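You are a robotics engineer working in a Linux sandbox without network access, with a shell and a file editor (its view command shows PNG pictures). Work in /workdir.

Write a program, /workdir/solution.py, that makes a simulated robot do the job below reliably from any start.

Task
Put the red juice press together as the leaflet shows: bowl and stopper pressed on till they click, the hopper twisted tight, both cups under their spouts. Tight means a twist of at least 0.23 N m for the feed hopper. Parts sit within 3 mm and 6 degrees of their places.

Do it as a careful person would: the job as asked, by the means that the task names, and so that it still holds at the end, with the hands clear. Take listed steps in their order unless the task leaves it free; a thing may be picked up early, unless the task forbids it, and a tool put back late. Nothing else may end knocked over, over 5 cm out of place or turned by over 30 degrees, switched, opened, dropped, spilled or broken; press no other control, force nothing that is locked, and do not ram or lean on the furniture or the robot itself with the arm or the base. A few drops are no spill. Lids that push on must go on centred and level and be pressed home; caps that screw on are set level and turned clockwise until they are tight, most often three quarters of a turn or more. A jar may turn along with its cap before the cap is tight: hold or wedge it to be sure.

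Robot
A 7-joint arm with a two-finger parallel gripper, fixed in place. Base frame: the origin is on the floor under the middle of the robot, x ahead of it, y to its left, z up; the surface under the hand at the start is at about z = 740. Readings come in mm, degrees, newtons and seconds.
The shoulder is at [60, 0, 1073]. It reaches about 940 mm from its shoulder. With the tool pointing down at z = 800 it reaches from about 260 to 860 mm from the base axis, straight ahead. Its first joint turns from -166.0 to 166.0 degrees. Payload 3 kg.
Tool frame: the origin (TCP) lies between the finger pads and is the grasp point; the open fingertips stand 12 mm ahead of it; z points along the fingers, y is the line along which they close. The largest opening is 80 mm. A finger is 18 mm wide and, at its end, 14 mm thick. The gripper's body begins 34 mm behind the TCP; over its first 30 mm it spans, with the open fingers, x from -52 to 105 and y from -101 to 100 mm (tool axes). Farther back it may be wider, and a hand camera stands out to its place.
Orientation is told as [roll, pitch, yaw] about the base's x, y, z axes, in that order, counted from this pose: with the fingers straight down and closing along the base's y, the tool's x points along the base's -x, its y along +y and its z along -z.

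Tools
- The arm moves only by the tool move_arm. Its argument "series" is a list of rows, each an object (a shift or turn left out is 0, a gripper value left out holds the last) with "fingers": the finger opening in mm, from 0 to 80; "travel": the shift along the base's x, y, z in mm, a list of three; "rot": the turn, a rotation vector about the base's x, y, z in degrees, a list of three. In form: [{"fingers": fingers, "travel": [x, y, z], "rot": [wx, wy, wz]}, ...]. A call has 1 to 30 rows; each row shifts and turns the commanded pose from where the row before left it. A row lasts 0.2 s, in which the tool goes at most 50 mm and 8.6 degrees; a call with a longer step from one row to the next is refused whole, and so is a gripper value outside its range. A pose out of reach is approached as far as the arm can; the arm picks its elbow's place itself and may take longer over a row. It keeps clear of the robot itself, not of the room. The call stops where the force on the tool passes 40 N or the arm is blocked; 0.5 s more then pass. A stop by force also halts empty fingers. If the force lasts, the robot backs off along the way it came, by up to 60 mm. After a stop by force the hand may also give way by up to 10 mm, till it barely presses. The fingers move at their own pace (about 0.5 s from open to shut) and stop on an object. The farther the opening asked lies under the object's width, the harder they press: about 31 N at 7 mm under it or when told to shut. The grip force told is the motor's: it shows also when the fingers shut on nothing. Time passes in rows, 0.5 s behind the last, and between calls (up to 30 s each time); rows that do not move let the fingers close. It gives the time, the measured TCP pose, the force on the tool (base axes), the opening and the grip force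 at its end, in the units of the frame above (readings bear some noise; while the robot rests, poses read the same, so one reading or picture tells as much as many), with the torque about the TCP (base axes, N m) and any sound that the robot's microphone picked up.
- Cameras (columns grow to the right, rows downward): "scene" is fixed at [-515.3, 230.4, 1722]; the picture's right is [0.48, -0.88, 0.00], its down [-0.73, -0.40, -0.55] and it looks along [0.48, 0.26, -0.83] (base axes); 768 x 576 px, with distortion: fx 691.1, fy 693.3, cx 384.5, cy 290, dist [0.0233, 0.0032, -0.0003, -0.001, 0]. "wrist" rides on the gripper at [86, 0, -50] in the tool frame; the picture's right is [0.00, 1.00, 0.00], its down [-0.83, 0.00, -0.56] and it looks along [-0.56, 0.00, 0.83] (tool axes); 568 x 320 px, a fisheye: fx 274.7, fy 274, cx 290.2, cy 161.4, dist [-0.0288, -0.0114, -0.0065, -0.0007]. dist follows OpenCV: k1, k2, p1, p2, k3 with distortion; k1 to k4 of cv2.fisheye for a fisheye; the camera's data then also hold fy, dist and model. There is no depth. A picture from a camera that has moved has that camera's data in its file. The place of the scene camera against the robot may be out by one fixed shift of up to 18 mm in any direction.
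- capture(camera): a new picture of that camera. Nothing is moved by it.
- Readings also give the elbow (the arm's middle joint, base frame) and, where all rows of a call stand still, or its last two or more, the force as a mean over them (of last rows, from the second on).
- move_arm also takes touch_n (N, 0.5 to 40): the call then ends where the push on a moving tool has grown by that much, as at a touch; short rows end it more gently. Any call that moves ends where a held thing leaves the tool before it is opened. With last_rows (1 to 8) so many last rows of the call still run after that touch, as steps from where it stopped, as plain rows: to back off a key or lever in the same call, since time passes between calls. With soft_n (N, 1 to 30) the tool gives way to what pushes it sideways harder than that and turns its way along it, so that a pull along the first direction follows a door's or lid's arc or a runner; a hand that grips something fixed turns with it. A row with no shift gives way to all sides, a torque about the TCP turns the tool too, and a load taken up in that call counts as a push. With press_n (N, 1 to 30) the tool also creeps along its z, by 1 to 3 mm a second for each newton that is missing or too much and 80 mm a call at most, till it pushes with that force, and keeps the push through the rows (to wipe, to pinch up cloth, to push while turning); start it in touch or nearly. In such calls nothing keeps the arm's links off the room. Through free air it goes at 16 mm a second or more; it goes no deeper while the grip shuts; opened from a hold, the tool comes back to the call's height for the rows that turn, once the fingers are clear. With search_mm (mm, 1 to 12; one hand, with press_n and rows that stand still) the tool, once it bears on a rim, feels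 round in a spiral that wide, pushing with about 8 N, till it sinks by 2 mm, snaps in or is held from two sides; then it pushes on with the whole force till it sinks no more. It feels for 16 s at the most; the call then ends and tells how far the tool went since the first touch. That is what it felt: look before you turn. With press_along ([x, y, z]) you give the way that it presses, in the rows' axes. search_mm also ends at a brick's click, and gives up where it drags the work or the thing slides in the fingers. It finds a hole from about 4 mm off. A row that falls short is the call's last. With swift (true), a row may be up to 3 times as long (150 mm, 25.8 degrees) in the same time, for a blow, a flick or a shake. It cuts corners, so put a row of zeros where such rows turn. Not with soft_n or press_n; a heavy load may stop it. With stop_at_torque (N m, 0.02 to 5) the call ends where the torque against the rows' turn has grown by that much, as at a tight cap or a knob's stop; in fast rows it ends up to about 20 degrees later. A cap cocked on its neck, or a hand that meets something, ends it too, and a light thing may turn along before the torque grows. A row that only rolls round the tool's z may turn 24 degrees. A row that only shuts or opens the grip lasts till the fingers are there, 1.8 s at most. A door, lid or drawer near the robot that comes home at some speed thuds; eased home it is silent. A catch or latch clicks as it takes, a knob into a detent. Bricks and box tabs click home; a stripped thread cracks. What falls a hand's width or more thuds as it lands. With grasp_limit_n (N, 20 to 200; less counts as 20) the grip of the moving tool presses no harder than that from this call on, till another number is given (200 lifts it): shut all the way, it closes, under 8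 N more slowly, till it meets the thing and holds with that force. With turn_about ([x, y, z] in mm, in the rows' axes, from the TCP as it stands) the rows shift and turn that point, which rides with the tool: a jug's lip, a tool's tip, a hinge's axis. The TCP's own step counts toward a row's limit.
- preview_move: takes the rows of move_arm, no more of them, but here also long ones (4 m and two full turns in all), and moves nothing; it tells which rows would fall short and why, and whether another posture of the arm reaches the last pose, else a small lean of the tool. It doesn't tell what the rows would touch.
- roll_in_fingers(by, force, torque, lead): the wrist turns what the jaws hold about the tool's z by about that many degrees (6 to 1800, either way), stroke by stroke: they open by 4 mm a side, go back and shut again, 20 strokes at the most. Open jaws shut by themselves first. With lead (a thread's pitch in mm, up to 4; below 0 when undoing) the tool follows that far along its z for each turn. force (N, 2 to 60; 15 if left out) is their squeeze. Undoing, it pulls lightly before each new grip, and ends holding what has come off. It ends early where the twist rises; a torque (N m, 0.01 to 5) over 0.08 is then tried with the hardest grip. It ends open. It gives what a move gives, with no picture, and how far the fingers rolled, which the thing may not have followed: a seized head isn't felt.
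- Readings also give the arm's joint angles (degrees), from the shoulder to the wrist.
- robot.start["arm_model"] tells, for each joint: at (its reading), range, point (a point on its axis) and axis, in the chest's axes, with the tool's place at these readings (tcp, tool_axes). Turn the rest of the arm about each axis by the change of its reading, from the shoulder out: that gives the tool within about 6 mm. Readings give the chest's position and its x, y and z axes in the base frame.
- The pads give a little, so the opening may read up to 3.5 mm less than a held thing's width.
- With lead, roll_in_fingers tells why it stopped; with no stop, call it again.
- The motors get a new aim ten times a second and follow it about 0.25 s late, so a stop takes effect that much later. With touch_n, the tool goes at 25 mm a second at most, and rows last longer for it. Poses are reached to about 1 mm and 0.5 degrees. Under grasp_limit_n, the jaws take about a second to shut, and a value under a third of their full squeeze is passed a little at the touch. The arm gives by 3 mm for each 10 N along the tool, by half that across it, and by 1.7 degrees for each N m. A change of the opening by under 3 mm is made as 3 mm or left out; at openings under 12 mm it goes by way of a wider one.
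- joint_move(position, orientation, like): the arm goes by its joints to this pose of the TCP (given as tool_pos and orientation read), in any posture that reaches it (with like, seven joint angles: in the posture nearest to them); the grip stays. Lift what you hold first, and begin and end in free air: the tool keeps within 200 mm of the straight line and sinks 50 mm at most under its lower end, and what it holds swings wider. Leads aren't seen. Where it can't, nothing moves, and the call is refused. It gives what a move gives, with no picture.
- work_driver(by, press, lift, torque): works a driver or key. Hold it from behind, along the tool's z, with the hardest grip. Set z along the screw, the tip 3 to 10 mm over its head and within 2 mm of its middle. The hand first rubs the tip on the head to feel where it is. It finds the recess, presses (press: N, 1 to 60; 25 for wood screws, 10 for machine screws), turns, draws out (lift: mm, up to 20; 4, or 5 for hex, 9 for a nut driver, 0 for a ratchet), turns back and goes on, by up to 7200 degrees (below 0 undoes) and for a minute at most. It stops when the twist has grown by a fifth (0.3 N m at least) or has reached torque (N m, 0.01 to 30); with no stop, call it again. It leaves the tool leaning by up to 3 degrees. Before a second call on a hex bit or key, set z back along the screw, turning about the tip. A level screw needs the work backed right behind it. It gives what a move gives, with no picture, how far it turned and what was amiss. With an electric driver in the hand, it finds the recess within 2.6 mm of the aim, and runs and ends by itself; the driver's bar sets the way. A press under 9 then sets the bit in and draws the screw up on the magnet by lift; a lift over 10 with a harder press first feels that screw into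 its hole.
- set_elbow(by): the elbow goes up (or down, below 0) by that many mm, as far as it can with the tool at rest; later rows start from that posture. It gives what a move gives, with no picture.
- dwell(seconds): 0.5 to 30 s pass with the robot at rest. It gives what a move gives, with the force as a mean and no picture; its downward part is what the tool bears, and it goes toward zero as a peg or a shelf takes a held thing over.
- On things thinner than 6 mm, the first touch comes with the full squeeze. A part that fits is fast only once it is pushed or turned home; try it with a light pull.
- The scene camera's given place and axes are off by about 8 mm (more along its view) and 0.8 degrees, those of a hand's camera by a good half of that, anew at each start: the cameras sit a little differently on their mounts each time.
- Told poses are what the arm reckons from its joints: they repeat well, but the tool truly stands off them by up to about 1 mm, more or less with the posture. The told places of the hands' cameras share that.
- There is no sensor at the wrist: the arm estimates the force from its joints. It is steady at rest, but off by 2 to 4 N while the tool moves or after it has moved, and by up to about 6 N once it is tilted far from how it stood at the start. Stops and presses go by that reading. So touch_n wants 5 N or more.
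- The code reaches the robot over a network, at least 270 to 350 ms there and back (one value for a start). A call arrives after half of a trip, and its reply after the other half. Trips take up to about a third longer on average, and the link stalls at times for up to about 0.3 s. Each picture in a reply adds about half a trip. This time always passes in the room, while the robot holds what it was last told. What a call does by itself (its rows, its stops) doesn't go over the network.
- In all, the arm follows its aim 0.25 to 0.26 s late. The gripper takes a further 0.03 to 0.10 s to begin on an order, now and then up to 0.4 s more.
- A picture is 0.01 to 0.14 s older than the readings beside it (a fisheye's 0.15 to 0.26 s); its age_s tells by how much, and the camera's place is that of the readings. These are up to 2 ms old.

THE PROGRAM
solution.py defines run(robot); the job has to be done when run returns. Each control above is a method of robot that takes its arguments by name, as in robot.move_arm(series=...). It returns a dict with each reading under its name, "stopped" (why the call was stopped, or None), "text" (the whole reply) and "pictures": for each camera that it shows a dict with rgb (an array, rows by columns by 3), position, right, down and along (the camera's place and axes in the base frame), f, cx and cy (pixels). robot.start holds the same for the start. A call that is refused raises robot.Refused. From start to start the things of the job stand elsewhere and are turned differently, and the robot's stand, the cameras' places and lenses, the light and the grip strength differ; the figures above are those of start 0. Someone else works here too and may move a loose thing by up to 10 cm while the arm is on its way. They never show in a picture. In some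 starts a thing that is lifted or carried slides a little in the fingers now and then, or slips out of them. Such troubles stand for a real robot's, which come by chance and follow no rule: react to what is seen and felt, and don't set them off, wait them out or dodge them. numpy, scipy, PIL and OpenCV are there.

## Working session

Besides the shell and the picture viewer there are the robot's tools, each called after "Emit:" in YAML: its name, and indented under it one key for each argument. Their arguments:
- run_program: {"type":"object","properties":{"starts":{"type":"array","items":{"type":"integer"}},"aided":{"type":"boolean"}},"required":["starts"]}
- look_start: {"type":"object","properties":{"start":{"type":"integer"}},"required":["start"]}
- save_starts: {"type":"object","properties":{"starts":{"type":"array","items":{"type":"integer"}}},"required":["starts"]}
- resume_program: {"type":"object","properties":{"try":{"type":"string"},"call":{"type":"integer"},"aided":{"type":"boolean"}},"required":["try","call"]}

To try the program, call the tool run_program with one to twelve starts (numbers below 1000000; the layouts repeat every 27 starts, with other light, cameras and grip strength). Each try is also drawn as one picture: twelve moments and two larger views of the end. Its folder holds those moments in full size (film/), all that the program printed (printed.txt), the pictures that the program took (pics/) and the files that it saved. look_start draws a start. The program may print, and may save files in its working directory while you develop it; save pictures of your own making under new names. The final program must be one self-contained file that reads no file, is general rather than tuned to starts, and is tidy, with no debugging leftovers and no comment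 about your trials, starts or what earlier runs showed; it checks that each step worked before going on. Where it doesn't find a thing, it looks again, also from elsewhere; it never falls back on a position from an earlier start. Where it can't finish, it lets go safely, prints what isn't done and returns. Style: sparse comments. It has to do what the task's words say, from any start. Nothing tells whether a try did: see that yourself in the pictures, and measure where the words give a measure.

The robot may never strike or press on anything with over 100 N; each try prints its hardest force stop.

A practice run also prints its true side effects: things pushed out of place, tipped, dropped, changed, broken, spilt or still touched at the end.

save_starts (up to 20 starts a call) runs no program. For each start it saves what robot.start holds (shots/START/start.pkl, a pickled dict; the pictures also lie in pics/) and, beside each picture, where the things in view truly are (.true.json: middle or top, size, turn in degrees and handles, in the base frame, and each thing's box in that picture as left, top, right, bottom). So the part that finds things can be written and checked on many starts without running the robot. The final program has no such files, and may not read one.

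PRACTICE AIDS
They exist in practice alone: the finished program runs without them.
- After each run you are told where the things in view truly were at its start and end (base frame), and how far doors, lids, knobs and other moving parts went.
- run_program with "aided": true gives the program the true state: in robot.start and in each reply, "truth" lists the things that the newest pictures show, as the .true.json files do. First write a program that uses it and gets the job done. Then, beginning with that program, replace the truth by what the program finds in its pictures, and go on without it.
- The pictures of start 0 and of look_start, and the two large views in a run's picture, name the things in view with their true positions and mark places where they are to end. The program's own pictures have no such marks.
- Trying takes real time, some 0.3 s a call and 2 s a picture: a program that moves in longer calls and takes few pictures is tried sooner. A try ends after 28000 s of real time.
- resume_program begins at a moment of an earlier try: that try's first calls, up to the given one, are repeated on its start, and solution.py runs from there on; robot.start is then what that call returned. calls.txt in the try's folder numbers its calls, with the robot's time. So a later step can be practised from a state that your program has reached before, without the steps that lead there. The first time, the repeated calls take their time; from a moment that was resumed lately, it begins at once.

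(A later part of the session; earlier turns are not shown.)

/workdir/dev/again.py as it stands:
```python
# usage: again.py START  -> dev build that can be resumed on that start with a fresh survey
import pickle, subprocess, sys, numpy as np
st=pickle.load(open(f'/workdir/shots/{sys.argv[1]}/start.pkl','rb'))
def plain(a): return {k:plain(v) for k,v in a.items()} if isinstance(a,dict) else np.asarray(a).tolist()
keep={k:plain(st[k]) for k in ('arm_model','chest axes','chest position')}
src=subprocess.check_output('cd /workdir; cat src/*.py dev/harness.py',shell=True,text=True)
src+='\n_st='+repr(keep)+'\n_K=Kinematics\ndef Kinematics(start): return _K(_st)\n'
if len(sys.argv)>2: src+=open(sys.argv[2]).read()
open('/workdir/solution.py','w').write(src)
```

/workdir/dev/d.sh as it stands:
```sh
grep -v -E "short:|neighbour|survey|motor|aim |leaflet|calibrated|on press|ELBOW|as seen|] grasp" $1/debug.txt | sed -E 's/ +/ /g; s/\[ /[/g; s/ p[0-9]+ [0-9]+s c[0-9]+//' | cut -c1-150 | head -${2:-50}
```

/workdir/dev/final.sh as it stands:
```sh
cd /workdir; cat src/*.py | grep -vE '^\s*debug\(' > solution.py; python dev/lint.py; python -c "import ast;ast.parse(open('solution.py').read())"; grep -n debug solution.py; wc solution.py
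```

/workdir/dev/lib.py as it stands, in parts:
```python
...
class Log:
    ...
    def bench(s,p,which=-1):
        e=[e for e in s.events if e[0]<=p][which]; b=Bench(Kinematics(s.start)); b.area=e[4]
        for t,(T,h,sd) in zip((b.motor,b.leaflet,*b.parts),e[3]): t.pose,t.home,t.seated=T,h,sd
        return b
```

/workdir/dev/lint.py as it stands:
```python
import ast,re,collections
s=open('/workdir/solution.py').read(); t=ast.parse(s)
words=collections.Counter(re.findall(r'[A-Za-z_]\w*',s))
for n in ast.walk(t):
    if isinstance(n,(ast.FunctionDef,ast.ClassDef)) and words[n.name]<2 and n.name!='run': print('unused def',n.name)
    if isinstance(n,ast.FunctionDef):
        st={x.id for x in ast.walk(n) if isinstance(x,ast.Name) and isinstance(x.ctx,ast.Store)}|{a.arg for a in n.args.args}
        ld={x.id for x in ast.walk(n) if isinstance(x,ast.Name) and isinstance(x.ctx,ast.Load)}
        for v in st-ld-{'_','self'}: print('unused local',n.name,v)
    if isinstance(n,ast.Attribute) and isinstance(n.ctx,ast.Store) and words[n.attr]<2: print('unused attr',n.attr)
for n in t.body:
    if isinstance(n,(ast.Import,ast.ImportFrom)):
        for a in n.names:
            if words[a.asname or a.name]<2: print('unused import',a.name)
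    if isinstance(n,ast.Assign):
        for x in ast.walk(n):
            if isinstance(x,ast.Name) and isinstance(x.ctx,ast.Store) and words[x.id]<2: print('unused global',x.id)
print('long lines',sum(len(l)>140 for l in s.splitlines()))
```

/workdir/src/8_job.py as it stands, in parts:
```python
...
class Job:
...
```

```bash
cd /workdir; cp dev/final_v6.py solution.py; sh dev/d.sh runs/102_start359 45; sed -n 70,125p runs/102_start359/trace.txt | cut -c1-250
```

```text
 [55] locate juice cup <[87.2 589.8 747.6] [11.6 -10.2 0.1] err[-0.1 -0.4 1.3] tilt 15/16> 0.31
 [55] plan 49 0.00 10.00 <[78.6 580. 794.8] [48.7 4.1 -3.6]> <[463.7 462.3 802.2] [-54.9 8.2 5.7]>
 [60] before grasp juice cup <[86.3 589.6 747.5] [11.6 -10.2 0.1] err[-1. -0.6 1.2] tilt 15/16> 0.63 0.29 [-0.85 -0.29 -0.11]
 [64] gripped 55.00 [0. -1.7 0. ]
 [72] inspect juice cup <[463.7 462.4 784.7] [0.1 -0.2 -103.4] err[0.6 -0.6 0.7] tilt 0/1> 0.48 0.52 [0.24 -0.08 0.46]
 [74] lowered -0.08 [-0.5 -1. 0.8] True
 [74] inserted juice cup <[463.7 463.3 753.1] [0.1 -0.3 -103.4] err[0.5 0.4 1.1] tilt 0/1> -0.08
 [86] verify juice cup <[463.8 462.9 752.9] [-0.1 -0.2 50. ] err[-0.4 -0.1 0.9] tilt 0/0> 0.32 True
 [95] locate pulp cup <[390.7 283.1 745.4] [-1.1 -10.6 -0.1] err[0.1 -0.2 0.8] tilt 11/11> 0.45
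 [95] plan 49 0.00 10.00 <[381.8 284.1 793.6] [53.2 -9.2 -4.6]> <[551.2 566.5 802.5] [20. -3.4 9.4]>
 [100] before grasp pulp cup <[390.6 283.7 745.3] [-1.1 -10.6 -0.1] err[0. 0.4 0.7] tilt 11/11> 0.74 0.18 [-0.1 0.58 -0.11]
 [104] gripped 55.70 [0.7 -0.9 -0.9]
 [111] inspect pulp cup <[551.4 566. 785.8] [0.1 -0.1 -34.4] err[0.3 -0. 0.8] tilt 0/0> 0.75 0.76 [0.17 -0.07 0.18]
 [113] lowered -0.86 [0.9 -0.2 0.3] True
 [113] inserted pulp cup <[551.6 566.5 752.6] [0.1 -0.1 -33.9] err[-0.5 -0.5 0.6] tilt 0/0> -0.86
 [125] verify pulp cup <[551.7 566.4 752.7] [-0.1 -0.2 50.1] err[-0.4 -0.6 0.7] tilt 0/0> 0.35 True
 [134] locate bowl <[308. 768.1 748.8] [-0. 0. -156.5] err[0.6 -0.8 0.8] tilt 0/0 yaw -0.5> 0.17
 [134] plan 74 0.00 10.00 <[307.2 767.5 828.7] [39.1 6.3 -7.8]> <[445. 567.8 919.1] [-114.4 -9.1 4.1]>
 [138] before grasp bowl <[308.2 768.9 749.6] [-0. -0. -156.5] err[0.8 -0. 1.6] tilt 0/0 yaw -0.5> 0.47 0.11 [0.16 0.79 0.86]
 [142] gripped 75.80 [0.5 -0.6 -0.9]
 [149] inspect bowl <[445. 568.7 895.6] [0.6 -0.5 50.5] err[-0.7 0.2 0.6] tilt 1/1 yaw -0.5> 0.45 0.46 [0.16 -0. 0.17]
 [152] lowered 0.88 [1.6 -0.5 0.1] True
 HEARD snap 157
 [157] pressed 918.00 [-2.5 -1.8 23.9] True -2.89 684.36
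 [158] inserted bowl <[444.6 567.4 838.3] [-0. -0.2 50.5] err[-0.1 0.4 0.3] tilt 0/0 yaw -0.5> -0.93
 [169] verify bowl <[444.6 567.3 839.3] [0.1 0.1 50.5] err[0.2 0.3 1.2] tilt 0/0 yaw -0.5> 0.24 True
 [178] locate wiper cage <[47.5 764.4 748.6] [0. -0. 0.] err[-0.5 0.4 0.6] tilt 0/0> 0.42
 [178] plan 62 0.00 10.00 <[48.3 764.5 815.5] [9.8 -1.7 9.9]> <[445.2 568.1 911.1] [50. -7.7 6.4]>
 [183] before grasp wiper cage <[48.1 764.3 748.7] [0. -0. 0.] err[0.1 0.3 0.7] tilt 0/0> 0.77 0.30 [0.63 -0.1 0.17]
 [187] gripped 66.40 [1.2 -0.5 2.5]
 [194] inspect wiper cage <[445.2 567.7 946.5] [-0.1 0. 40.4] err[0.2 -0.3 0.5] tilt 0/0> 0.65 0.66 [0.09 0.03 -0.02]
 [197] lowered 1.28 [0.7 -0.8 -0.6] True
 [197] inserted wiper cage <[444.7 567.2 845.5] [-0.1 -0.1 40.4] err[0.6 0.2 0.5] tilt 0/0> 1.28
 [208] verify wiper cage <[444.4 566.7 844.3] [0.1 0. 50.1] err[0.4 -0.3 1.3] tilt 0/0> 0.23 True
 [219] locate strainer <[672.1 217. 748.3] [-0. -0. -0.] err[0.1 -0. 0.3] tilt 0/0> 0.43
 [219] plan 69 0.00 5.00 <[672. 217.2 820.8] [-63.5 -4.5 -2.2]> <[444.6 567.2 916.8] [-129.9 -3.8 3.2]>
 [223] before grasp strainer <[672.4 217.4 748.8] [-0. -0. -0.] err[0.4 0.4 0.8] tilt 0/0> 0.69 0.29 [0.28 0.42 0.51]
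 [227] gripped 51.40 [0.6 -0.6 0.3]
 [236] inspect strainer <[445.3 566.8 946.7] [-0.1 -0.2 -66.6] err[0.3 -0.1 0.7] tilt 0/0> 0.61 0.62 [-0.16 -0.05 0.08]
 [239] lowered -0.31 [-0.1 -0.5 1.4] True
 [239] inserted strainer <[444.2 567. 844. ] [-0.2 -0.2 -66.5] err[0.1 0.2 0. ] tilt 0/0> -0.31
 [250] verify strainer <[444.5 567. 844. ] [0. 0.1 50.1] err[-0.5 0.1 1. ] tilt 0/0> 0.26 True
 [259] locate auger <[554.8 361.1 748.1] [-0. -0. 172.8] err[-0.2 0.1 0.1] tilt 0/0> 0.39
 [259] plan 66 0.00 0.00 <[554.8 361.1 818.1] [42.5 -0. -0. ]> <[444.4 566.9 922.3] [50.1 0. -0. ]>
 [263] before grasp auger <[555.1 361. 748.4] [-0. -0. 172.8] err[0.1 0. 0.4] tilt 0/0> 0.60 0.23 [0.32 -0.01 0.23]
141 move_arm {} [0 0 0] t240.2 [306.8, 767.4, 828.0] [-0.1, -10.3, 38.8] F [0.4, -0.6, -1.1] [0.09, -0.01, -0.05] o 76.0 J [70, 62, 5, 59, -13, 51, 41] ce cup [464.0, 463.0, 788.0] -133.0/0 g bowl [303.0, 779.0, 789.0] -156.0/0 hopper [763.0, 356.0, 
142 move_arm {} [0 0 0] t241.3 [306.8, 767.4, 828.0] [-0.2, -10.3, 38.8] F [0.5, -0.6, -0.9] [0.09, 0.01, -0.06] o 75.8 J [70, 62, 5, 59, -13, 51, 41] ce cup [464.0, 463.0, 788.0] -133.0/0 g bowl [303.0, 779.0, 789.0] -156.0/0 hopper [763.0, 356.0, 7
144 move_arm {} [ 0.  0. 25.] t243.6 [306.5, 767.0, 851.5] [-0.3, -10.3, 38.8] F [0.4, -0.8, -2.3] [0.07, 0.09, 0.01] o 75.8 J [70, 60, 5, 60, -13, 53, 41] ce cup [464.0, 463.0, 788.0] -133.0/0 g bowl [303.0, 779.0, 812.0] -156.0/0 hopper [763.0, 356
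146 move_arm {} [ 0.  0. 90.] t245.8 [306.8, 767.1, 942.3] [-0.3, -10.2, 38.8] F [0.0, -0.6, -2.5] [0.17, -0.05, -0.04] o 75.8 J [70, 53, 6, 59, -12, 61, 40] ce cup [464.0, 463.0, 788.0] -133.0/0 g bowl [303.0, 778.0, 903.0] -156.0/0 hopper [763.0, 3
147 move_arm {} [ 138.5 -199.2   32.6] t252.7 [445.3, 569.1, 975.3] [-0.1, -9.6, -114.2] F [1.1, 0.2, -1.6] [0.14, 0.09, -0.04] o 75.8 J [28, 42, 39, 78, -26, 78, -176] ce cup [464.0, 463.0, 788.0] -133.0/0 g bowl [454.0, 561.0, 936.0] 51.0/1 hopper 
148 set_elbow {'by': 100}  t254.3 [445.1, 569.3, 975.5] [-0.1, -9.6, -114.4] F [0.3, 0.6, -1.8] [-0.02, 0.07, 0.06] o 75.8 J [45, 37, 15, 79, -10, 75, -184] ce cup [464.0, 463.0, 788.0] -133.0/0 g bowl [454.0, 561.0, 936.0] 51.0/1 hopper [763.0, 356.
150 move_arm {} [ -0.   -1.  -11.5] t256.5 [445.0, 567.7, 962.7] [0.3, -10.6, -114.5] F [1.2, 0.3, -2.1] [0.06, 0.13, 0.03] o 75.8 J [46, 38, 15, 79, -11, 75, -184] ce cup [464.0, 463.0, 788.0] -133.0/0 g bowl [454.0, 559.0, 924.0] 51.0/1 hopper [763
151 move_arm {'touch_n': 6} [  0.    0.  -29.5] t263.4 [444.9, 567.9, 933.8] [0.4, -10.6, -114.5] F [1.3, -0.6, -0.7] [0.16, -0.01, -0.11] o 75.8 J [45, 40, 15, 81, -12, 72, -183] ce cup [464.0, 463.0, 788.0] -133.0/0 g bowl [454.0, 559.0, 894.0] 51.
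152 move_arm {'touch_n': 6} [  0.    0.  -27.5] t268.5 [445.5, 568.3, 919.8] [0.0, -10.8, -114.4] F [1.6, -0.5, 0.1] [-0.02, 0.1, 0.04] o 75.8 J [45, 41, 15, 80, -12, 71, -183] ce cup [464.0, 463.0, 788.0] -133.0/0 g bowl [454.0, 560.0, 881.0] 51.0/0
153 move_arm {} [-0.2 -0.3 -3. ] t269.8 [445.5, 568.1, 919.7] [0.0, -10.7, -114.4] F [1.2, 0.2, 4.7] [-0.08, 0.13, 0.03] o 75.8 J [45, 41, 15, 81, -12, 71, -183] ce cup [464.0, 463.0, 788.0] -133.0/0 g bowl [454.0, 559.0, 881.0] 51.0/0 hopper [763.0,
154 move_arm {} [-0.2 -0.3 -3. ] t271.0 [445.5, 568.1, 919.6] [0.0, -10.7, -114.4] F [0.5, -1.0, 10.0] [-0.12, 0.19, 0.03] o 75.8 J [45, 41, 15, 81, -12, 71, -183] ce cup [464.0, 463.0, 788.0] -133.0/0 g bowl [454.0, 559.0, 880.0] 51.0/0 hopper [763.
155 move_arm {} [-0.2 -0.3 -3. ] t272.3 [445.5, 568.3, 919.6] [0.0, -10.6, -114.4] F [1.2, -1.9, 15.1] [-0.17, 0.21, 0.03] o 75.8 J [45, 41, 15, 81, -12, 71, -183] ce cup [464.0, 463.0, 788.0] -133.0/0 g bowl [454.0, 560.0, 880.0] 51.0/0 hopper [763.
156 move_arm {} [-0.2 -0.3 -3. ] t273.7 [445.6, 568.4, 919.4] [0.0, -10.4, -114.4] F [0.7, -1.2, 19.7] [-0.14, 0.22, 0.04] o 75.8 J [45, 41, 15, 81, -12, 70, -183] ce cup [464.0, 463.0, 788.0] -133.0/0 g bowl [454.0, 560.0, 880.0] 51.0/0 hopper [763.
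157 move_arm {} [-0.2 -0.3 -3. ] t275.0 [444.9, 568.6, 918.0] [0.1, -10.1, -114.4] F [-2.5, -1.8, 23.9] [-0.15, 0.09, -0.01] o 75.8 J [45, 41, 15, 81, -12, 70, -183] ce cup [464.0, 463.0, 788.0] -133.0/0 g bowl [453.0, 560.0, 879.0] 51.0/0 hopper [76
158 move_arm {} [ 1.1  1.6 13.6] t276.6 [444.9, 568.6, 918.0] [0.1, -10.2, -114.4] F [0.2, 1.9, 0.0] [0.12, -0.1, 0.0] o 75.8 J [45, 40, 15, 81, -12, 70, -183] ce cup [464.0, 463.0, 788.0] -133.0/0 g bowl [453.0, 560.0, 879.0] 51.0/0 hopper [763.0, 3
159 move_arm {} [0 0 0] t278.1 [445.4, 567.2, 917.8] [0.2, -10.3, -114.5] F [-0.4, -0.8, -0.1] [0.08, 0.08, -0.02] o 53.8 J [45, 40, 15, 82, -12, 70, -183] ce cup [464.0, 463.0, 788.0] -133.0/0 g bowl [453.0, 560.0, 879.0] 51.0/0 hopper [763.0, 356.0
160 move_arm {} [ 3.3  7.4 44.3] t279.8 [448.8, 574.1, 961.9] [0.2, -10.3, -114.5] F [1.2, -0.1, 0.1] [0.04, 0.24, -0.05] o 53.8 J [45, 39, 16, 77, -12, 76, -183] ce cup [464.0, 463.0, 788.0] -133.0/0 g bowl [453.0, 560.0, 879.0] 51.0/0 hopper [763.0
162 move_arm {} [ 36.3 -35.3  36.9] t283.7 [485.2, 539.4, 999.7] [0.2, -0.2, 145.5] F [0.6, -1.2, -0.4] [-0.02, 0.1, 0.04] o 53.8 J [51, 28, 1, 90, 0, 62, -94] ce cup [464.0, 463.0, 788.0] -133.0/0 g bowl [453.0, 560.0, 879.0] 51.0/0 hopper [763.0, 3
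165 move_arm {} [-87.4 -41.5 -16.4] t288.1 [397.0, 497.5, 982.4] [-0.1, -14.2, 55.9] F [0.0, -1.3, 0.5] [0.22, -0.01, 0.14] o 53.8 J [63, 9, -7, 125, 2, 31, -1] ce cup [464.0, 463.0, 788.0] -133.0/0 g bowl [453.0, 560.0, 879.0] 51.0/0 hopper [763.0, 
168 move_arm {} [ 6.8 96.7 16.6] t292.7 [403.6, 595.8, 999.8] [-0.1, -0.2, -34.0] F [0.9, -0.1, 0.5] [0.11, 0.01, -0.03] o 53.8 J [75, 29, -18, 89, 10, 63, 88] ce cup [464.0, 463.0, 788.0] -133.0/0 g bowl [453.0, 560.0, 879.0] 51.0/0 hopper [763.0, 3
171 move_arm {} [-325.5  117.1 -104.6] t301.3 [78.8, 712.1, 895.4] [-0.1, -13.9, 121.0] F [1.2, -0.1, 1.2] [0.01, 0.14, 0.09] o 53.8 J [73, 36, 16, 98, -3, 35, -34] ce cup [464.0, 463.0, 788.0] -133.0/0 g bowl [453.0, 560.0, 879.0] 51.0/0 hopper [763
174 move_arm {} [ 65.2  -1.3 127. ] t304.2 [143.9, 709.8, 1022.1] [0.2, 0.2, 151.1] F [0.1, -1.5, -1.1] [0.18, 0.13, 0.02] o 53.8 J [69, 34, 19, 79, -12, 69, -62] ce cup [464.0, 463.0, 788.0] -133.0/0 g bowl [453.0, 560.0, 879.0] 51.0/0 hopper [763.0
177 move_arm {} [ -43.5   24.6 -127.1] t307.1 [100.9, 735.9, 895.7] [-0.2, -14.1, 151.0] F [1.4, -0.4, 1.1] [0.08, 0.17, 0.06] o 53.8 J [67, 44, 22, 85, -3, 48, -66] ce cup [464.0, 463.0, 788.0] -133.0/0 g bowl [453.0, 560.0, 879.0] 51.0/0 hopper [76
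179 move_arm {} [0 0 0] t311.7 [100.7, 735.5, 895.2] [-0.1, -14.1, 151.0] F [1.9, 0.1, 0.6] [0.06, 0.16, 0.04] o 43.8 J [67, 44, 22, 85, -3, 48, -66] ce cup [464.0, 463.0, 788.0] -133.0/0 g bowl [453.0, 560.0, 879.0] 51.0/0 hopper [763.0, 356.0, 785.
181 move_arm {} [-44.6  30.4 -10.5] t317.0 [55.8, 766.0, 885.2] [0.2, 9.8, 9.5] F [1.0, -1.5, -0.3] [0.37, 0.15, 0.07] o 43.8 J [91, 54, -5, 63, 15, 66, 72] ce cup [464.0, 463.0, 788.0] -133.0/0 g bowl [453.0, 560.0, 879.0] 51.0/0 hopper [763.0, 356.
182 move_arm {'touch_n': 8} [  0.1  -0.1 -25.2] t318.9 [55.5, 765.8, 860.1] [0.1, 9.9, 9.7] F [0.9, -1.1, 1.6] [0.19, 0.19, 0.04] o 43.8 J [91, 56, -4, 63, 15, 64, 72] ce cup [464.0, 463.0, 788.0] -133.0/0 g bowl [453.0, 560.0, 879.0] 51.0/0 hopper [
184 move_arm {} [-0.4 -0.2 -6.8] t321.0 [55.5, 765.7, 853.5] [0.1, 9.9, 9.7] F [1.3, -0.5, 0.5] [-0.03, 0.22, -0.03] o 43.8 J [91, 57, -4, 63, 15, 63, 72] ce cup [464.0, 463.0, 788.0] -133.0/0 g bowl [453.0, 560.0, 879.0] 51.0/0 hopper [763.0, 356.0,
185 move_arm {'touch_n': 6} [ -6.5  -1.1 -37.4] t323.4 [48.4, 764.5, 815.0] [0.1, 9.9, 9.7] F [-0.5, -0.1, 0.4] [0.08, -0.06, 0.05] o 43.8 J [91, 60, -4, 62, 15, 60, 72] ce cup [464.0, 463.0, 788.0] -133.0/0 g bowl [453.0, 560.0, 879.0] 51.0/0 hopper
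186 move_arm {} [0 0 0] t329.4 [48.7, 765.0, 816.0] [-0.1, 10.3, 10.1] F [1.2, -0.5, 2.5] [0.27, -0.01, 0.03] o 66.4 J [91, 60, -4, 62, 15, 61, 71] ce cup [464.0, 463.0, 788.0] -133.0/0 g bowl [453.0, 560.0, 879.0] 51.0/0 hopper [763.0, 356.0, 785.0]
187 move_arm {} [0 0 0] t330.5 [48.7, 765.0, 816.0] [-0.1, 10.3, 10.1] F [1.2, -0.5, 2.5] [0.26, -0.01, 0.03] o 66.4 J [91, 60, -3, 62, 15, 61, 71] ce cup [464.0, 463.0, 788.0] -133.0/0 g bowl [453.0, 560.0, 879.0] 51.0/0 hopper [763.0, 356.0, 785.0]
189 move_arm {} [ 0.  0. 25.] t332.8 [48.9, 765.4, 840.2] [-0.1, 10.4, 10.1] F [1.9, -0.3, -1.0] [0.19, 0.18, -0.02] o 66.4 J [91, 58, -3, 62, 15, 63, 72] ce cup [464.0, 463.0, 788.0] -133.0/0 g bowl [453.0, 560.0, 879.0] 51.0/0 hopper [763.0, 356.0,
191 move_arm {} [ 0.  0. 90.] t335.0 [49.7, 764.8, 929.8] [-0.2, 10.4, 10.0] F [1.9, -0.1, -0.2] [0.14, 0.26, 0.02] o 66.4 J [90, 51, -3, 61, 14, 71, 73] ce cup [464.0, 463.0, 788.0] -133.0/0 g bowl [453.0, 560.0, 879.0] 51.0/0 hopper [763.0, 356.0, 
192 move_arm {} [ 396.5 -196.3  107.3] t339.9 [445.0, 568.8, 1037.4] [0.0, 10.1, 50.3] F [0.7, 0.8, 0.3] [-0.13, 0.07, 0.0] o 66.4 J [60, 34, -6, 73, 4, 83, 3] ce cup [464.0, 463.0, 788.0] -133.0/0 g bowl [453.0, 560.0, 879.0] 51.0/0 hopper [763.0, 3
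193 move_arm {'touch_n': 8} [  0.1  -0.4 -24.6] t341.8 [445.7, 568.6, 1013.2] [-0.1, 10.1, 50.1] F [1.4, -0.9, 0.6] [0.19, 0.03, -0.06] o 66.4 J [62, 35, -9, 75, 6, 80, 3] ce cup [464.0, 463.0, 788.0] -133.0/0 g bowl [453.0, 560.0, 879.0] 51.0/0 hopp
195 move_arm {} [ -0.4  -0.3 -10.2] t343.9 [444.8, 567.9, 1002.7] [-0.1, 10.1, 50.1] F [1.3, -0.8, 0.5] [0.15, 0.1, -0.04] o 66.4 J [62, 35, -9, 77, 6, 79, 3] ce cup [464.0, 463.0, 788.0] -133.0/0 g bowl [453.0, 560.0, 879.0] 51.0/0 hopper [763.0, 35
196 move_arm {'touch_n': 6} [  0.    0.  -89.1] t350.8 [445.1, 567.7, 913.4] [-0.1, 10.0, 50.1] F [1.2, -1.0, -0.4] [0.23, 0.21, -0.02] o 66.4 J [61, 40, -7, 82, 6, 69, 2] ce cup [464.0, 463.0, 788.0] -133.0/0 g bowl [453.0, 560.0, 879.0] 51.0/0 hopp
197 move_arm {'touch_n': 6} [  0.    0.  -14.9] t352.2 [445.1, 567.9, 912.4] [-0.1, 10.0, 50.1] F [0.7, -0.8, -0.6] [0.08, 0.22, 0.0] o 66.2 J [61, 40, -7, 82, 6, 68, 2] ce cup [464.0, 463.0, 788.0] -133.0/0 g bowl [453.0, 560.0, 879.0] 51.0/0 hopper
198 move_arm {} [0 0 0] t353.7 [445.1, 567.9, 912.3] [-0.1, 10.0, 50.1] F [1.3, -0.1, -0.9] [0.06, 0.22, 0.0] o 44.3 J [61, 40, -7, 82, 6, 68, 2] ce cup [464.0, 463.0, 788.0] -133.0/0 g bowl [453.0, 560.0, 879.0] 51.0/0 hopper [763.0, 356.0, 785.0] 9
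199 move_arm {} [ 5.   6.  44.3] t355.5 [450.3, 573.8, 957.2] [-0.1, 10.0, 50.1] F [0.2, -1.2, 0.0] [0.28, 0.13, 0.19] o 44.3 J [61, 39, -7, 77, 5, 74, 3] ce cup [464.0, 463.0, 788.0] -133.0/0 g bowl [453.0, 560.0, 879.0] 51.0/0 hopper [763.0, 356.0,
201 move_arm {} [-45.9  20.7  42.8] t359.6 [404.4, 593.8, 999.8] [0.0, 0.0, -34.5] F [-0.1, -0.5, -0.2] [0.23, -0.07, 0.13] o 44.3 J [77, 30, -21, 90, 12, 63, 88] ce cup [464.0, 463.0, 788.0] -133.0/0 g bowl [453.0, 560.0, 879.0] 51.0/0 hopper [763.0
204 move_arm {} [ -6.5 -96.  -16.4] t363.9 [397.2, 498.6, 983.6] [-0.3, -14.1, 56.2] F [0.5, -0.4, 0.2] [0.11, 0.08, 0.04] o 44.3 J [65, 10, -9, 125, 2, 32, -2] ce cup [464.0, 463.0, 788.0] -133.0/0 g bowl [453.0, 560.0, 879.0] 51.0/0 hopper [763.0, 
207 move_arm {} [87.5 41.5 16. ] t368.4 [485.3, 539.7, 998.6] [0.4, -0.1, 145.7] F [-0.2, -0.8, 1.7] [0.04, -0.07, 0.0] o 44.3 J [51, 28, 0, 90, 0, 63, -94] ce cup [464.0, 463.0, 788.0] -133.0/0 g bowl [453.0, 560.0, 879.0] 51.0/0 hopper [763.0, 356.
210 move_arm {} [ 126.5 -311.5 -101.8] t376.3 [611.0, 228.3, 896.9] [0.0, -13.8, -10.4] F [0.1, -1.0, 0.4] [0.15, -0.02, 0.08] o 44.3 J [59, 23, -35, 126, 11, 25, 29] ce cup [464.0, 463.0, 788.0] -133.0/0 g bowl [453.0, 560.0, 879.0] 51.0/0 hopper [7
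211 set_elbow {'by': 100}  t377.8 [612.2, 228.5, 897.0] [0.0, -13.8, -10.5] F [0.2, -1.7, 1.0] [0.2, -0.04, 0.1] o 44.3 J [50, 21, -26, 126, 2, 24, 35] ce cup [464.0, 463.0, 788.0] -133.0/0 g bowl [453.0, 560.0, 879.0] 51.0/0 hopper [763.0, 356.0, 78
214 move_arm {} [39.1 46.3  0.2] t381.4 [650.8, 275.0, 896.8] [-0.1, -14.3, -70.5] F [0.9, -1.0, -0.2] [0.15, -0.01, 0.07] o 44.3 J [60, 37, -37, 102, 9, 50, 93] ce cup [464.0, 463.0, 788.0] -133.0/0 g bowl [453.0, 560.0, 879.0] 51.0/0 hopper [763.0,
215 set_elbow {'by': 100}  t383.1 [651.4, 274.8, 896.9] [0.1, -14.0, -70.4] F [0.3, 0.4, -0.2] [0.05, 0.04, 0.03] o 44.3 J [39, 31, -13, 102, -9, 50, 105] ce cup [464.0, 463.0, 788.0] -133.0/0 g bowl [453.0, 560.0, 879.0] 51.0/0 hopper [763.0, 356.0,
218 move_arm {} [  9.7 -27.5  11.7] t386.1 [659.7, 247.4, 907.8] [0.1, -0.4, -70.6] F [0.0, 0.5, -0.4] [-0.06, 0.14, 0.01] o 44.3 J [29, 28, -7, 104, 4, 48, 90] ce cup [464.0, 463.0, 788.0] -133.0/0 g bowl [453.0, 560.0, 879.0] 51.0/0 hopper [763.0, 
220 move_arm {} [0 0 0] t390.8 [660.9, 247.5, 907.8] [-0.2, 0.0, -70.6] F [0.5, -0.7, 0.3] [0.29, 0.02, 0.06] o 29.3 J [29, 29, -7, 104, 5, 48, 90] ce cup [464.0, 463.0, 788.0] -133.0/0 g bowl [453.0, 560.0, 879.0] 51.0/0 hopper [763.0, 356.0, 785.0]
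222 move_arm {} [ 10.5 -26.6 -42.2] t392.6 [671.6, 220.1, 866.6] [-0.1, -4.7, -63.3] F [0.4, -1.8, 0.5] [0.35, -0.01, 0.01] o 29.3 J [28, 32, -8, 105, 0, 43, 85] ce cup [464.0, 463.0, 788.0] -133.0/0 g bowl [453.0, 560.0, 879.0] 51.0/0 hopper [763.0,
224 move_arm {} [-0.9  0.3 -7.8] t394.6 [670.0, 220.2, 858.9] [-0.2, -4.7, -63.4] F [0.5, 0.2, 1.5] [0.12, 0.06, 0.04] o 29.3 J [28, 33, -8, 105, 0, 42, 85] ce cup [464.0, 463.0, 788.0] -133.0/0 g bowl [453.0, 560.0, 879.0] 51.0/0 hopper [763.0, 356.
225 move_arm {'touch_n': 6} [  1.5  -3.  -37.9] t397.1 [672.0, 217.6, 820.6] [-0.2, -4.7, -63.4] F [0.0, -1.0, 0.4] [0.14, -0.09, 0.03] o 29.3 J [28, 37, -8, 104, 0, 38, 85] ce cup [464.0, 463.0, 788.0] -133.0/0 g bowl [453.0, 560.0, 879.0] 51.0/0 ho
226 move_arm {} [0 0 0] t402.9 [672.4, 217.2, 821.1] [-0.2, -5.0, -63.5] F [0.7, -0.6, 0.2] [0.16, -0.03, 0.13] o 51.4 J [28, 37, -8, 104, 0, 38, 85] ce cup [464.0, 463.0, 788.0] -133.0/0 g bowl [453.0, 560.0, 879.0] 51.0/0 hopper [763.0, 356.0, 785.
227 move_arm {} [0 0 0] t404.1 [672.4, 217.2, 821.1] [-0.2, -5.0, -63.5] F [0.6, -0.6, 0.3] [0.15, -0.03, 0.13] o 51.4 J [28, 37, -8, 104, 0, 38, 85] ce cup [464.0, 463.0, 788.0] -133.0/0 g bowl [453.0, 560.0, 879.0] 51.0/0 hopper [763.0, 356.0, 785.
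229 move_arm {} [ 0.  0. 25.] t406.4 [671.7, 217.8, 845.3] [-0.3, -5.0, -63.4] F [0.2, -1.3, -1.6] [0.19, -0.01, 0.05] o 51.4 J [28, 35, -9, 105, 0, 41, 85] ce cup [464.0, 463.0, 788.0] -133.0/0 g bowl [453.0, 560.0, 879.0] 51.0/0 hopper [763.0, 356.
231 move_arm {} [ 0.  0. 90.] t408.6 [671.7, 217.8, 935.2] [-0.3, -5.0, -63.4] F [0.6, -0.4, 0.1] [-0.06, 0.04, -0.01] o 51.4 J [29, 26, -9, 104, -1, 50, 85] ce cup [464.0, 463.0, 788.0] -133.0/0 g bowl [453.0, 560.0, 879.0] 51.0/0 hopper [763.0, 356
232 move_arm {} [-181.   308.8   92.6] t415.6 [491.4, 526.2, 1028.3] [3.5, -3.1, -171.9] F [0.5, -1.2, -0.9] [0.21, -0.05, 0.06] o 51.4 J [22, 34, 38, 83, -21, 75, -126] ce cup [464.0, 463.0, 788.0] -133.0/0 g bowl [453.0, 560.0, 879.0] 51.0/0 hopper
```

Emit:
save_starts:
  starts: [359]

```text
shots/359: start.pkl, pics/000_scene.true.json, pics/000_wrist.true.json
```

```bash
cd /workdir; cat > /tmp/stop.py <<'EOF'
_ns=Job.next_step
def _ns2(self):
    if self.bench.cups[0].seated: return None,None
    return _ns(self)
Job.next_step=_ns2
EOF
python3 dev/again.py 359 /tmp/stop.py
```

```text
(no output)
```

Emit:
resume_program:
  try: "101_start359"
  call: 146
  aided: true

```text
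start 359: the program ran to its end; ended at 590 s after 196 calls; force stops 0; side effects: none; picture: runs/104_start359/film.png
truly, at the start (base frame, mm): juicer motor middle [465.0, 550.0, 804.0], turned 50.0 degrees; juice cup middle [81.0, 583.0, 781.0], turned -29.0 degrees; pulp cup middle [384.0, 284.0, 780.0], turned 52.0 degrees; wiper cage middle [48.0, 764.0, 782.0], turned 159.0 degrees; strainer basket middle [672.0, 217.0, 785.0], turned -135.0 degrees; auger middle [555.0, 361.0, 784.0], turned 172.0 degrees; pusher middle [638.0, 414.0, 788.0], turned -46.0 degrees; juicing bowl middle [303.0, 779.0, 789.0], turned -156.0 degrees; feed hopper middle [763.0, 356.0, 785.0], turned 91.0 degrees; spout stopper middle [214.0, 609.0, 759.0], turned 55.0 degrees
truly, at the end (base frame, mm): juicer motor middle [530.0, 573.0, 804.0], turned 47.0 degrees; juice cup middle [524.0, 485.0, 788.0], turned 111.0 degrees; pulp cup middle [385.0, 285.0, 780.0], turned 52.0 degrees; wiper cage middle [48.0, 764.0, 782.0], turned 159.0 degrees; strainer basket middle [672.0, 217.0, 785.0], turned -135.0 degrees; auger middle [555.0, 361.0, 784.0], turned 172.0 degrees; pusher middle [638.0, 414.0, 788.0], turned -46.0 degrees; juicing bowl middle [303.0, 779.0, 789.0], turned -156.0 degrees; feed hopper middle [763.0, 356.0, 785.0], turned 91.0 degrees; spout stopper middle [214.0, 609.0, 759.0], turned 55.0 degrees
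juice cup: it slipped out of the fingers
juice cup: it slipped out of the fingers
Not done: pulp cup, bowl, wiper cage, strainer, auger, hopper, pusher, stopper
```

```bash
cd /workdir; sh dev/d.sh runs/104_start359 45; grep -n "" runs/104_start359/trace.txt | sed -n 28,50p | cut -c1-230
```

```text
 [53] locate juice cup <[531.1 479.2 791.2] [-60.5 -39.5 -66.8] err[0.4 -0.7 -0.5] tilt 102/103> 0.27
 [53] plan 36 0.00 100.00 <[561.4 461.3 783.5] [-30.6 1.2 2.1]> <[265.1 521. 775.6] [150. 6. 10.4]>
 [58] before grasp juice cup <[532.4 478.6 790.8] [-60.5 -39.5 -66.8] err[1.7 -1.4 -0.9] tilt 102/103> 0.42 0.20 [1.27 -0.68 -0.42]
 [62] gripped 53.90 [1.3 0.3 0.2]
 SLIDE juice cup 69 [42.7 -12.4 55.6] tilt 3 z 777.0
 HEARD thud 69
 STOP stopped in row 7: the held thing left the tool; the commanded pose is now the measured one 69
juice cup: it slipped out of the fingers
 [84] search juice cup <[297.9 516.8 739.7] [0. 0. 0.] err[-0.1 -0.2 -0.3] tilt 0/0> 0.26
 [95] locate juice cup <[297.6 516.6 740.1] [-0. 0. -0.] err[-0.4 -0.4 0.1] tilt 0/0> 0.30
 [95] plan 49 0.00 5.00 <[297.6 516.6 789.1] [-175.5 0.4 -5. ]> <[523.6 485.4 801.3] [-58. 4.2 2.6]>
 [100] before grasp juice cup <[297.6 516.4 740.4] [0. 0. -0.] err[-0.4 -0.6 0.4] tilt 0/0> 0.60 0.20 [-0.04 -0.22 0.33]
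 [104] gripped 55.40 [0.6 -1.5 0.5]
 SLIDE juice cup 109 [76.6 -31.3 127.9] tilt 81 z 771.0
 HEARD thud 109
 STOP stopped in row 8: the held thing left the tool; the commanded pose is now the measured one 109
juice cup: it slipped out of the fingers
 [123] search juice cup <[348.3 360.9 764.4] [30.5 81.4 -0.8] err[-0.1 -1. -0.6] tilt 87/88> 0.21
 [132] locate juice cup <[348.3 361.6 764.9] [30.7 81.5 -0.9] err[-0.2 -0.4 -0.3] tilt 87/88> 0.24
 [132] plan 10 0.00 110.00 <[357.6 358. 765.4] [158.8 -8.3 -21.4]> <[287.6 508.1 774.5] [-30. 11. 19.1]>
 [137] before grasp juice cup <[347.9 361.6 764.4] [30.7 81.5 -0.9] err[-0.6 -0.4 -0.7] tilt 87/88> 0.37 0.21 [-0.39 -0.06 -0.45]
 [141] gripped 51.60 [0. -1.5 0.2]
 [148] inspect juice cup <[296.1 502.9 803.8] [-109.1 50.7 123.8] err[-0. -0. -1.] tilt 88/89> 0.54 0.57 [-0.12 -0.2 1.02]
 [150] lowered -9.35 [0.1 -0.2 1.3] True
 [164] locate juice cup <[296.4 503.7 764.6] [-43.2 -74.9 0.1] err[0.2 0.7 -0.1] tilt 86/88> 0.22
 [164] plan 57 0.00 35.00 <[247.1 532.1 768.2] [150.1 -25.7 -44.6]> <[523.6 485.4 809.3] [122. 29.7 18.5]>
 [170] before grasp juice cup <[295.6 503.8 763.9] [-43.2 -74.9 0.1] err[-0.5 0.8 -0.9] tilt 86/88> 0.37 0.23 [-0.78 0.08 -0.73]
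 [174] gripped 55.60 [-0.2 -1.6 -0.5]
 [181] inspect juice cup <[524.6 485. 784.7] [0.1 0. -28.1] err[0.6 -1. -0.3] tilt 0/1> 0.36 0.38 [0.53 -0.75 0.05]
 [183] lowered 0.20 [-0.9 -1.6 1.2] True
 [183] inserted juice cup <[523.4 486. 752.5] [0.1 0. -28.1] err[0.4 -0. 0.5] tilt 0/1> 0.20
 [195] verify juice cup <[523.6 485.2 752.3] [-0.2 -0.1 46.9] err[-0.5 0.2 0.3] tilt 0/0> 0.30 True
Not done: pulp cup, bowl, wiper cage, strainer, auger, hopper, pusher, stopper
28:67 move_arm {} [-296.3   59.7   -3. ] t348.3 [265.2, 520.9, 896.3] [-0.2, -12.1, 150.1] F [-0.3, -1.1, 0.2] [0.04, -0.05, 0.1] o 53.9 J [28, 21, 39, 126, -1, 36, -85] ce cup [265.0, 521.0, 897.0] 60.0/88 g bowl [303.0, 779.0, 7
29:68 set_elbow {'by': 100}  t350.0 [265.1, 521.0, 896.4] [-0.1, -12.1, 149.9] F [0.5, -1.5, -0.8] [0.34, 0.2, 0.09] o 53.9 J [48, 17, 19, 126, 11, 37, -93] ce cup [265.0, 521.0, 897.0] 60.0/88 g bowl [303.0, 779.0, 789.0] -156.0/
30:69 move_arm {'touch_n': 8} [ -0.    0.  -90.8] t353.0 [264.9, 521.1, 839.7] [-0.1, -12.2, 149.9] F [0.8, 0.0, 0.2] [-0.06, 0.08, 0.05] o 0.0 J [48, 24, 18, 126, 9, 30, -93] ce cup [298.0, 517.0, 777.0] 34.0/3 g bowl [303.0, 779
31:70 move_arm {} [0 0 0] t354.4 [265.2, 521.1, 839.8] [-0.1, -12.2, 149.9] F [0.4, 0.3, 0.5] [-0.06, 0.0, 0.08] o 75.0 J [48, 24, 18, 126, 9, 30, -93] ce cup [298.0, 517.0, 776.0] 34.0/0 g bowl [303.0, 779.0, 789.0] -156.0/0 hopp
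32:71 dwell {'seconds': 2}  t357.3 [265.2, 521.1, 839.7] [-0.1, -12.2, 149.9] F [0.3, 0.2, 0.6] [-0.06, -0.02, 0.09] o 75.0 J [48, 24, 18, 126, 9, 30, -93] ce cup [298.0, 517.0, 776.0] 34.0/0 g bowl [303.0, 779.0, 789.0] -156.0/0 
33:73 move_arm {} [ 0.  0. 25.] t359.7 [264.4, 520.7, 864.7] [-0.1, -12.2, 149.9] F [0.2, -0.6, -0.3] [0.19, 0.06, 0.04] o 75.0 J [47, 21, 19, 126, 10, 33, -93] ce cup [298.0, 517.0, 776.0] 34.0/0 g bowl [303.0, 779.0, 789.0] -156
34:74 move_arm {} [ 95.1 118.2  98.2] t363.0 [359.6, 639.3, 962.8] [-0.1, -14.0, -115.1] F [0.7, -0.6, -0.1] [0.14, 0.03, 0.01] o 75.0 J [48, 48, 27, 65, -19, 86, -171] ce cup [298.0, 517.0, 776.0] 34.0/0 g bowl [303.0, 779.0, 789
35:77 move_arm {} [  26.2 -178.5   30.7] t367.6 [386.3, 461.6, 994.1] [0.0, 0.0, 154.6] F [-0.5, -0.9, -0.5] [0.19, -0.08, 0.05] o 75.0 J [39, 8, 16, 120, -3, 52, -98] ce cup [298.0, 517.0, 776.0] 34.0/0 g bowl [303.0, 779.0, 789.
36:80 move_arm {} [-132.4  -48.1   -0.3] t372.1 [254.3, 412.6, 994.4] [0.0, -0.1, 64.7] F [0.4, -2.0, -0.2] [0.25, -0.06, -0.05] o 75.0 J [42, -10, 22, 142, 6, 48, -4] ce cup [298.0, 517.0, 776.0] 34.0/0 g bowl [303.0, 779.0, 789.
37:83 move_arm {} [-48.  132.5  -0.4] t376.7 [206.2, 546.8, 994.7] [0.1, -0.2, -25.0] F [1.0, -1.0, 0.1] [0.11, 0.14, 0.13] o 75.0 J [46, 9, 30, 120, -6, 52, 104] ce cup [298.0, 517.0, 776.0] 34.0/0 g bowl [303.0, 779.0, 789.0] -1
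38:86 move_arm {} [ 62.7 -16.6 -94.7] t382.5 [269.3, 529.4, 899.6] [0.1, 0.2, -24.7] F [1.6, 0.4, -0.3] [-0.03, 0.12, 0.12] o 75.0 J [46, 19, 22, 123, -11, 40, 100] ce cup [298.0, 517.0, 776.0] 34.0/0 g bowl [303.0, 779.0, 789.0] 
39:89 move_arm {} [ 57.8 -26.3   0.2] t389.5 [327.1, 503.2, 899.6] [0.2, 0.0, 155.3] F [0.0, -0.2, -0.1] [0.06, -0.01, 0.05] o 75.0 J [14, 27, 49, 122, -29, 44, -74] ce cup [298.0, 517.0, 776.0] 34.0/0 g bowl [303.0, 779.0, 789.0]
40:90 set_elbow {'by': 100}  t391.2 [327.3, 503.4, 899.9] [-0.1, 0.2, 155.5] F [0.9, 0.5, 0.0] [-0.02, 0.02, 0.07] o 75.0 J [36, 19, 26, 123, -13, 40, -84] ce cup [298.0, 517.0, 776.0] 34.0/0 g bowl [303.0, 779.0, 789.0] -156.0/0 
41:93 move_arm {} [ -3.8  68.9 -11.3] t395.6 [323.0, 571.7, 889.2] [0.0, -14.1, -114.6] F [1.3, -0.7, 1.4] [0.05, 0.07, -0.03] o 75.0 J [33, 41, 39, 94, -26, 69, -164] ce cup [298.0, 517.0, 776.0] 34.0/0 g bowl [303.0, 779.0, 789.
42:94 set_elbow {'by': 100}  t397.2 [323.4, 572.1, 888.8] [0.0, -14.0, -114.9] F [0.5, -0.8, 1.6] [0.09, 0.15, -0.04] o 75.0 J [50, 35, 18, 95, -11, 66, -173] ce cup [298.0, 517.0, 776.0] 34.0/0 g bowl [303.0, 779.0, 789.0] -156.0
43:96 move_arm {} [0 0 0] t402.1 [323.4, 572.1, 888.3] [0.0, -14.0, -114.9] F [0.5, -0.8, 1.6] [0.08, 0.15, -0.03] o 75.0 J [50, 35, 18, 95, -11, 66, -173] ce cup [298.0, 517.0, 776.0] 34.0/0 g bowl [303.0, 779.0, 789.0] -156.0/0 
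44:98 move_arm {} [-29.7 -55.8   0.1] t405.3 [293.0, 515.9, 888.8] [-0.2, 4.9, -175.7] F [0.5, -1.1, 0.9] [0.09, 0.01, -0.02] o 75.0 J [57, 18, 9, 126, -12, 35, -109] ce cup [298.0, 517.0, 776.0] 34.0/0 g bowl [303.0, 779.0, 789.0
45:99 move_arm {'touch_n': 8} [  0.3   0.2 -54.9] t408.5 [294.1, 515.9, 833.7] [0.4, 4.9, -175.5] F [0.5, 0.2, 0.4] [0.05, -0.02, 0.14] o 75.0 J [60, 25, 6, 125, -14, 29, -107] ce cup [298.0, 517.0, 776.0] 34.0/0 g bowl [303.0, 77
46:101 move_arm {} [ 0.2  0.4 -6.8] t410.5 [294.3, 516.2, 827.0] [0.0, 5.2, -175.5] F [-0.4, 0.0, 0.3] [0.04, -0.21, 0.12] o 75.0 J [60, 25, 5, 125, -14, 28, -107] ce cup [298.0, 517.0, 776.0] 34.0/0 g bowl [303.0, 779.0, 789.0] -
47:102 move_arm {'touch_n': 6} [  3.3   0.3 -37.9] t413.1 [297.6, 516.2, 789.1] [0.1, 5.2, -175.5] F [0.6, -1.4, 0.7] [0.1, -0.02, 0.09] o 75.0 J [61, 31, 4, 124, -16, 24, -105] ce cup [298.0, 517.0, 776.0] 34.0/0 g bowl [303.0, 7
48:103 move_arm {} [0 0 0] t414.8 [297.6, 516.1, 788.9] [0.0, 5.2, -175.5] F [0.5, -1.4, 0.6] [0.07, -0.05, 0.05] o 55.4 J [61, 31, 4, 124, -16, 24, -105] ce cup [298.0, 516.0, 776.0] 34.0/0 g bowl [303.0, 779.0, 789.0] -156.0/0 h
49:104 move_arm {} [0 0 0] t415.9 [297.6, 516.0, 788.9] [0.0, 5.2, -175.5] F [0.6, -1.5, 0.5] [0.08, -0.06, 0.06] o 55.4 J [61, 31, 4, 124, -16, 24, -105] ce cup [298.0, 516.0, 776.0] 34.0/0 g bowl [303.0, 779.0, 789.0] -156.0/0 h
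50:106 move_arm {} [ 0.  0. 25.] t418.2 [297.1, 516.8, 813.6] [0.0, 5.2, -175.5] F [-1.1, -0.3, -0.1] [0.04, -0.11, 0.02] o 55.4 J [60, 27, 5, 124, -16, 27, -106] ce cup [297.0, 517.0, 801.0] 34.0/0 g bowl [303.0, 779.0, 789.0] -1
```

```bash
cd /workdir; sh dev/final.sh; cmp solution.py dev/final_v6.py && echo same
```

```text
long lines 0
 1734 10845 90958 solution.py
same
```

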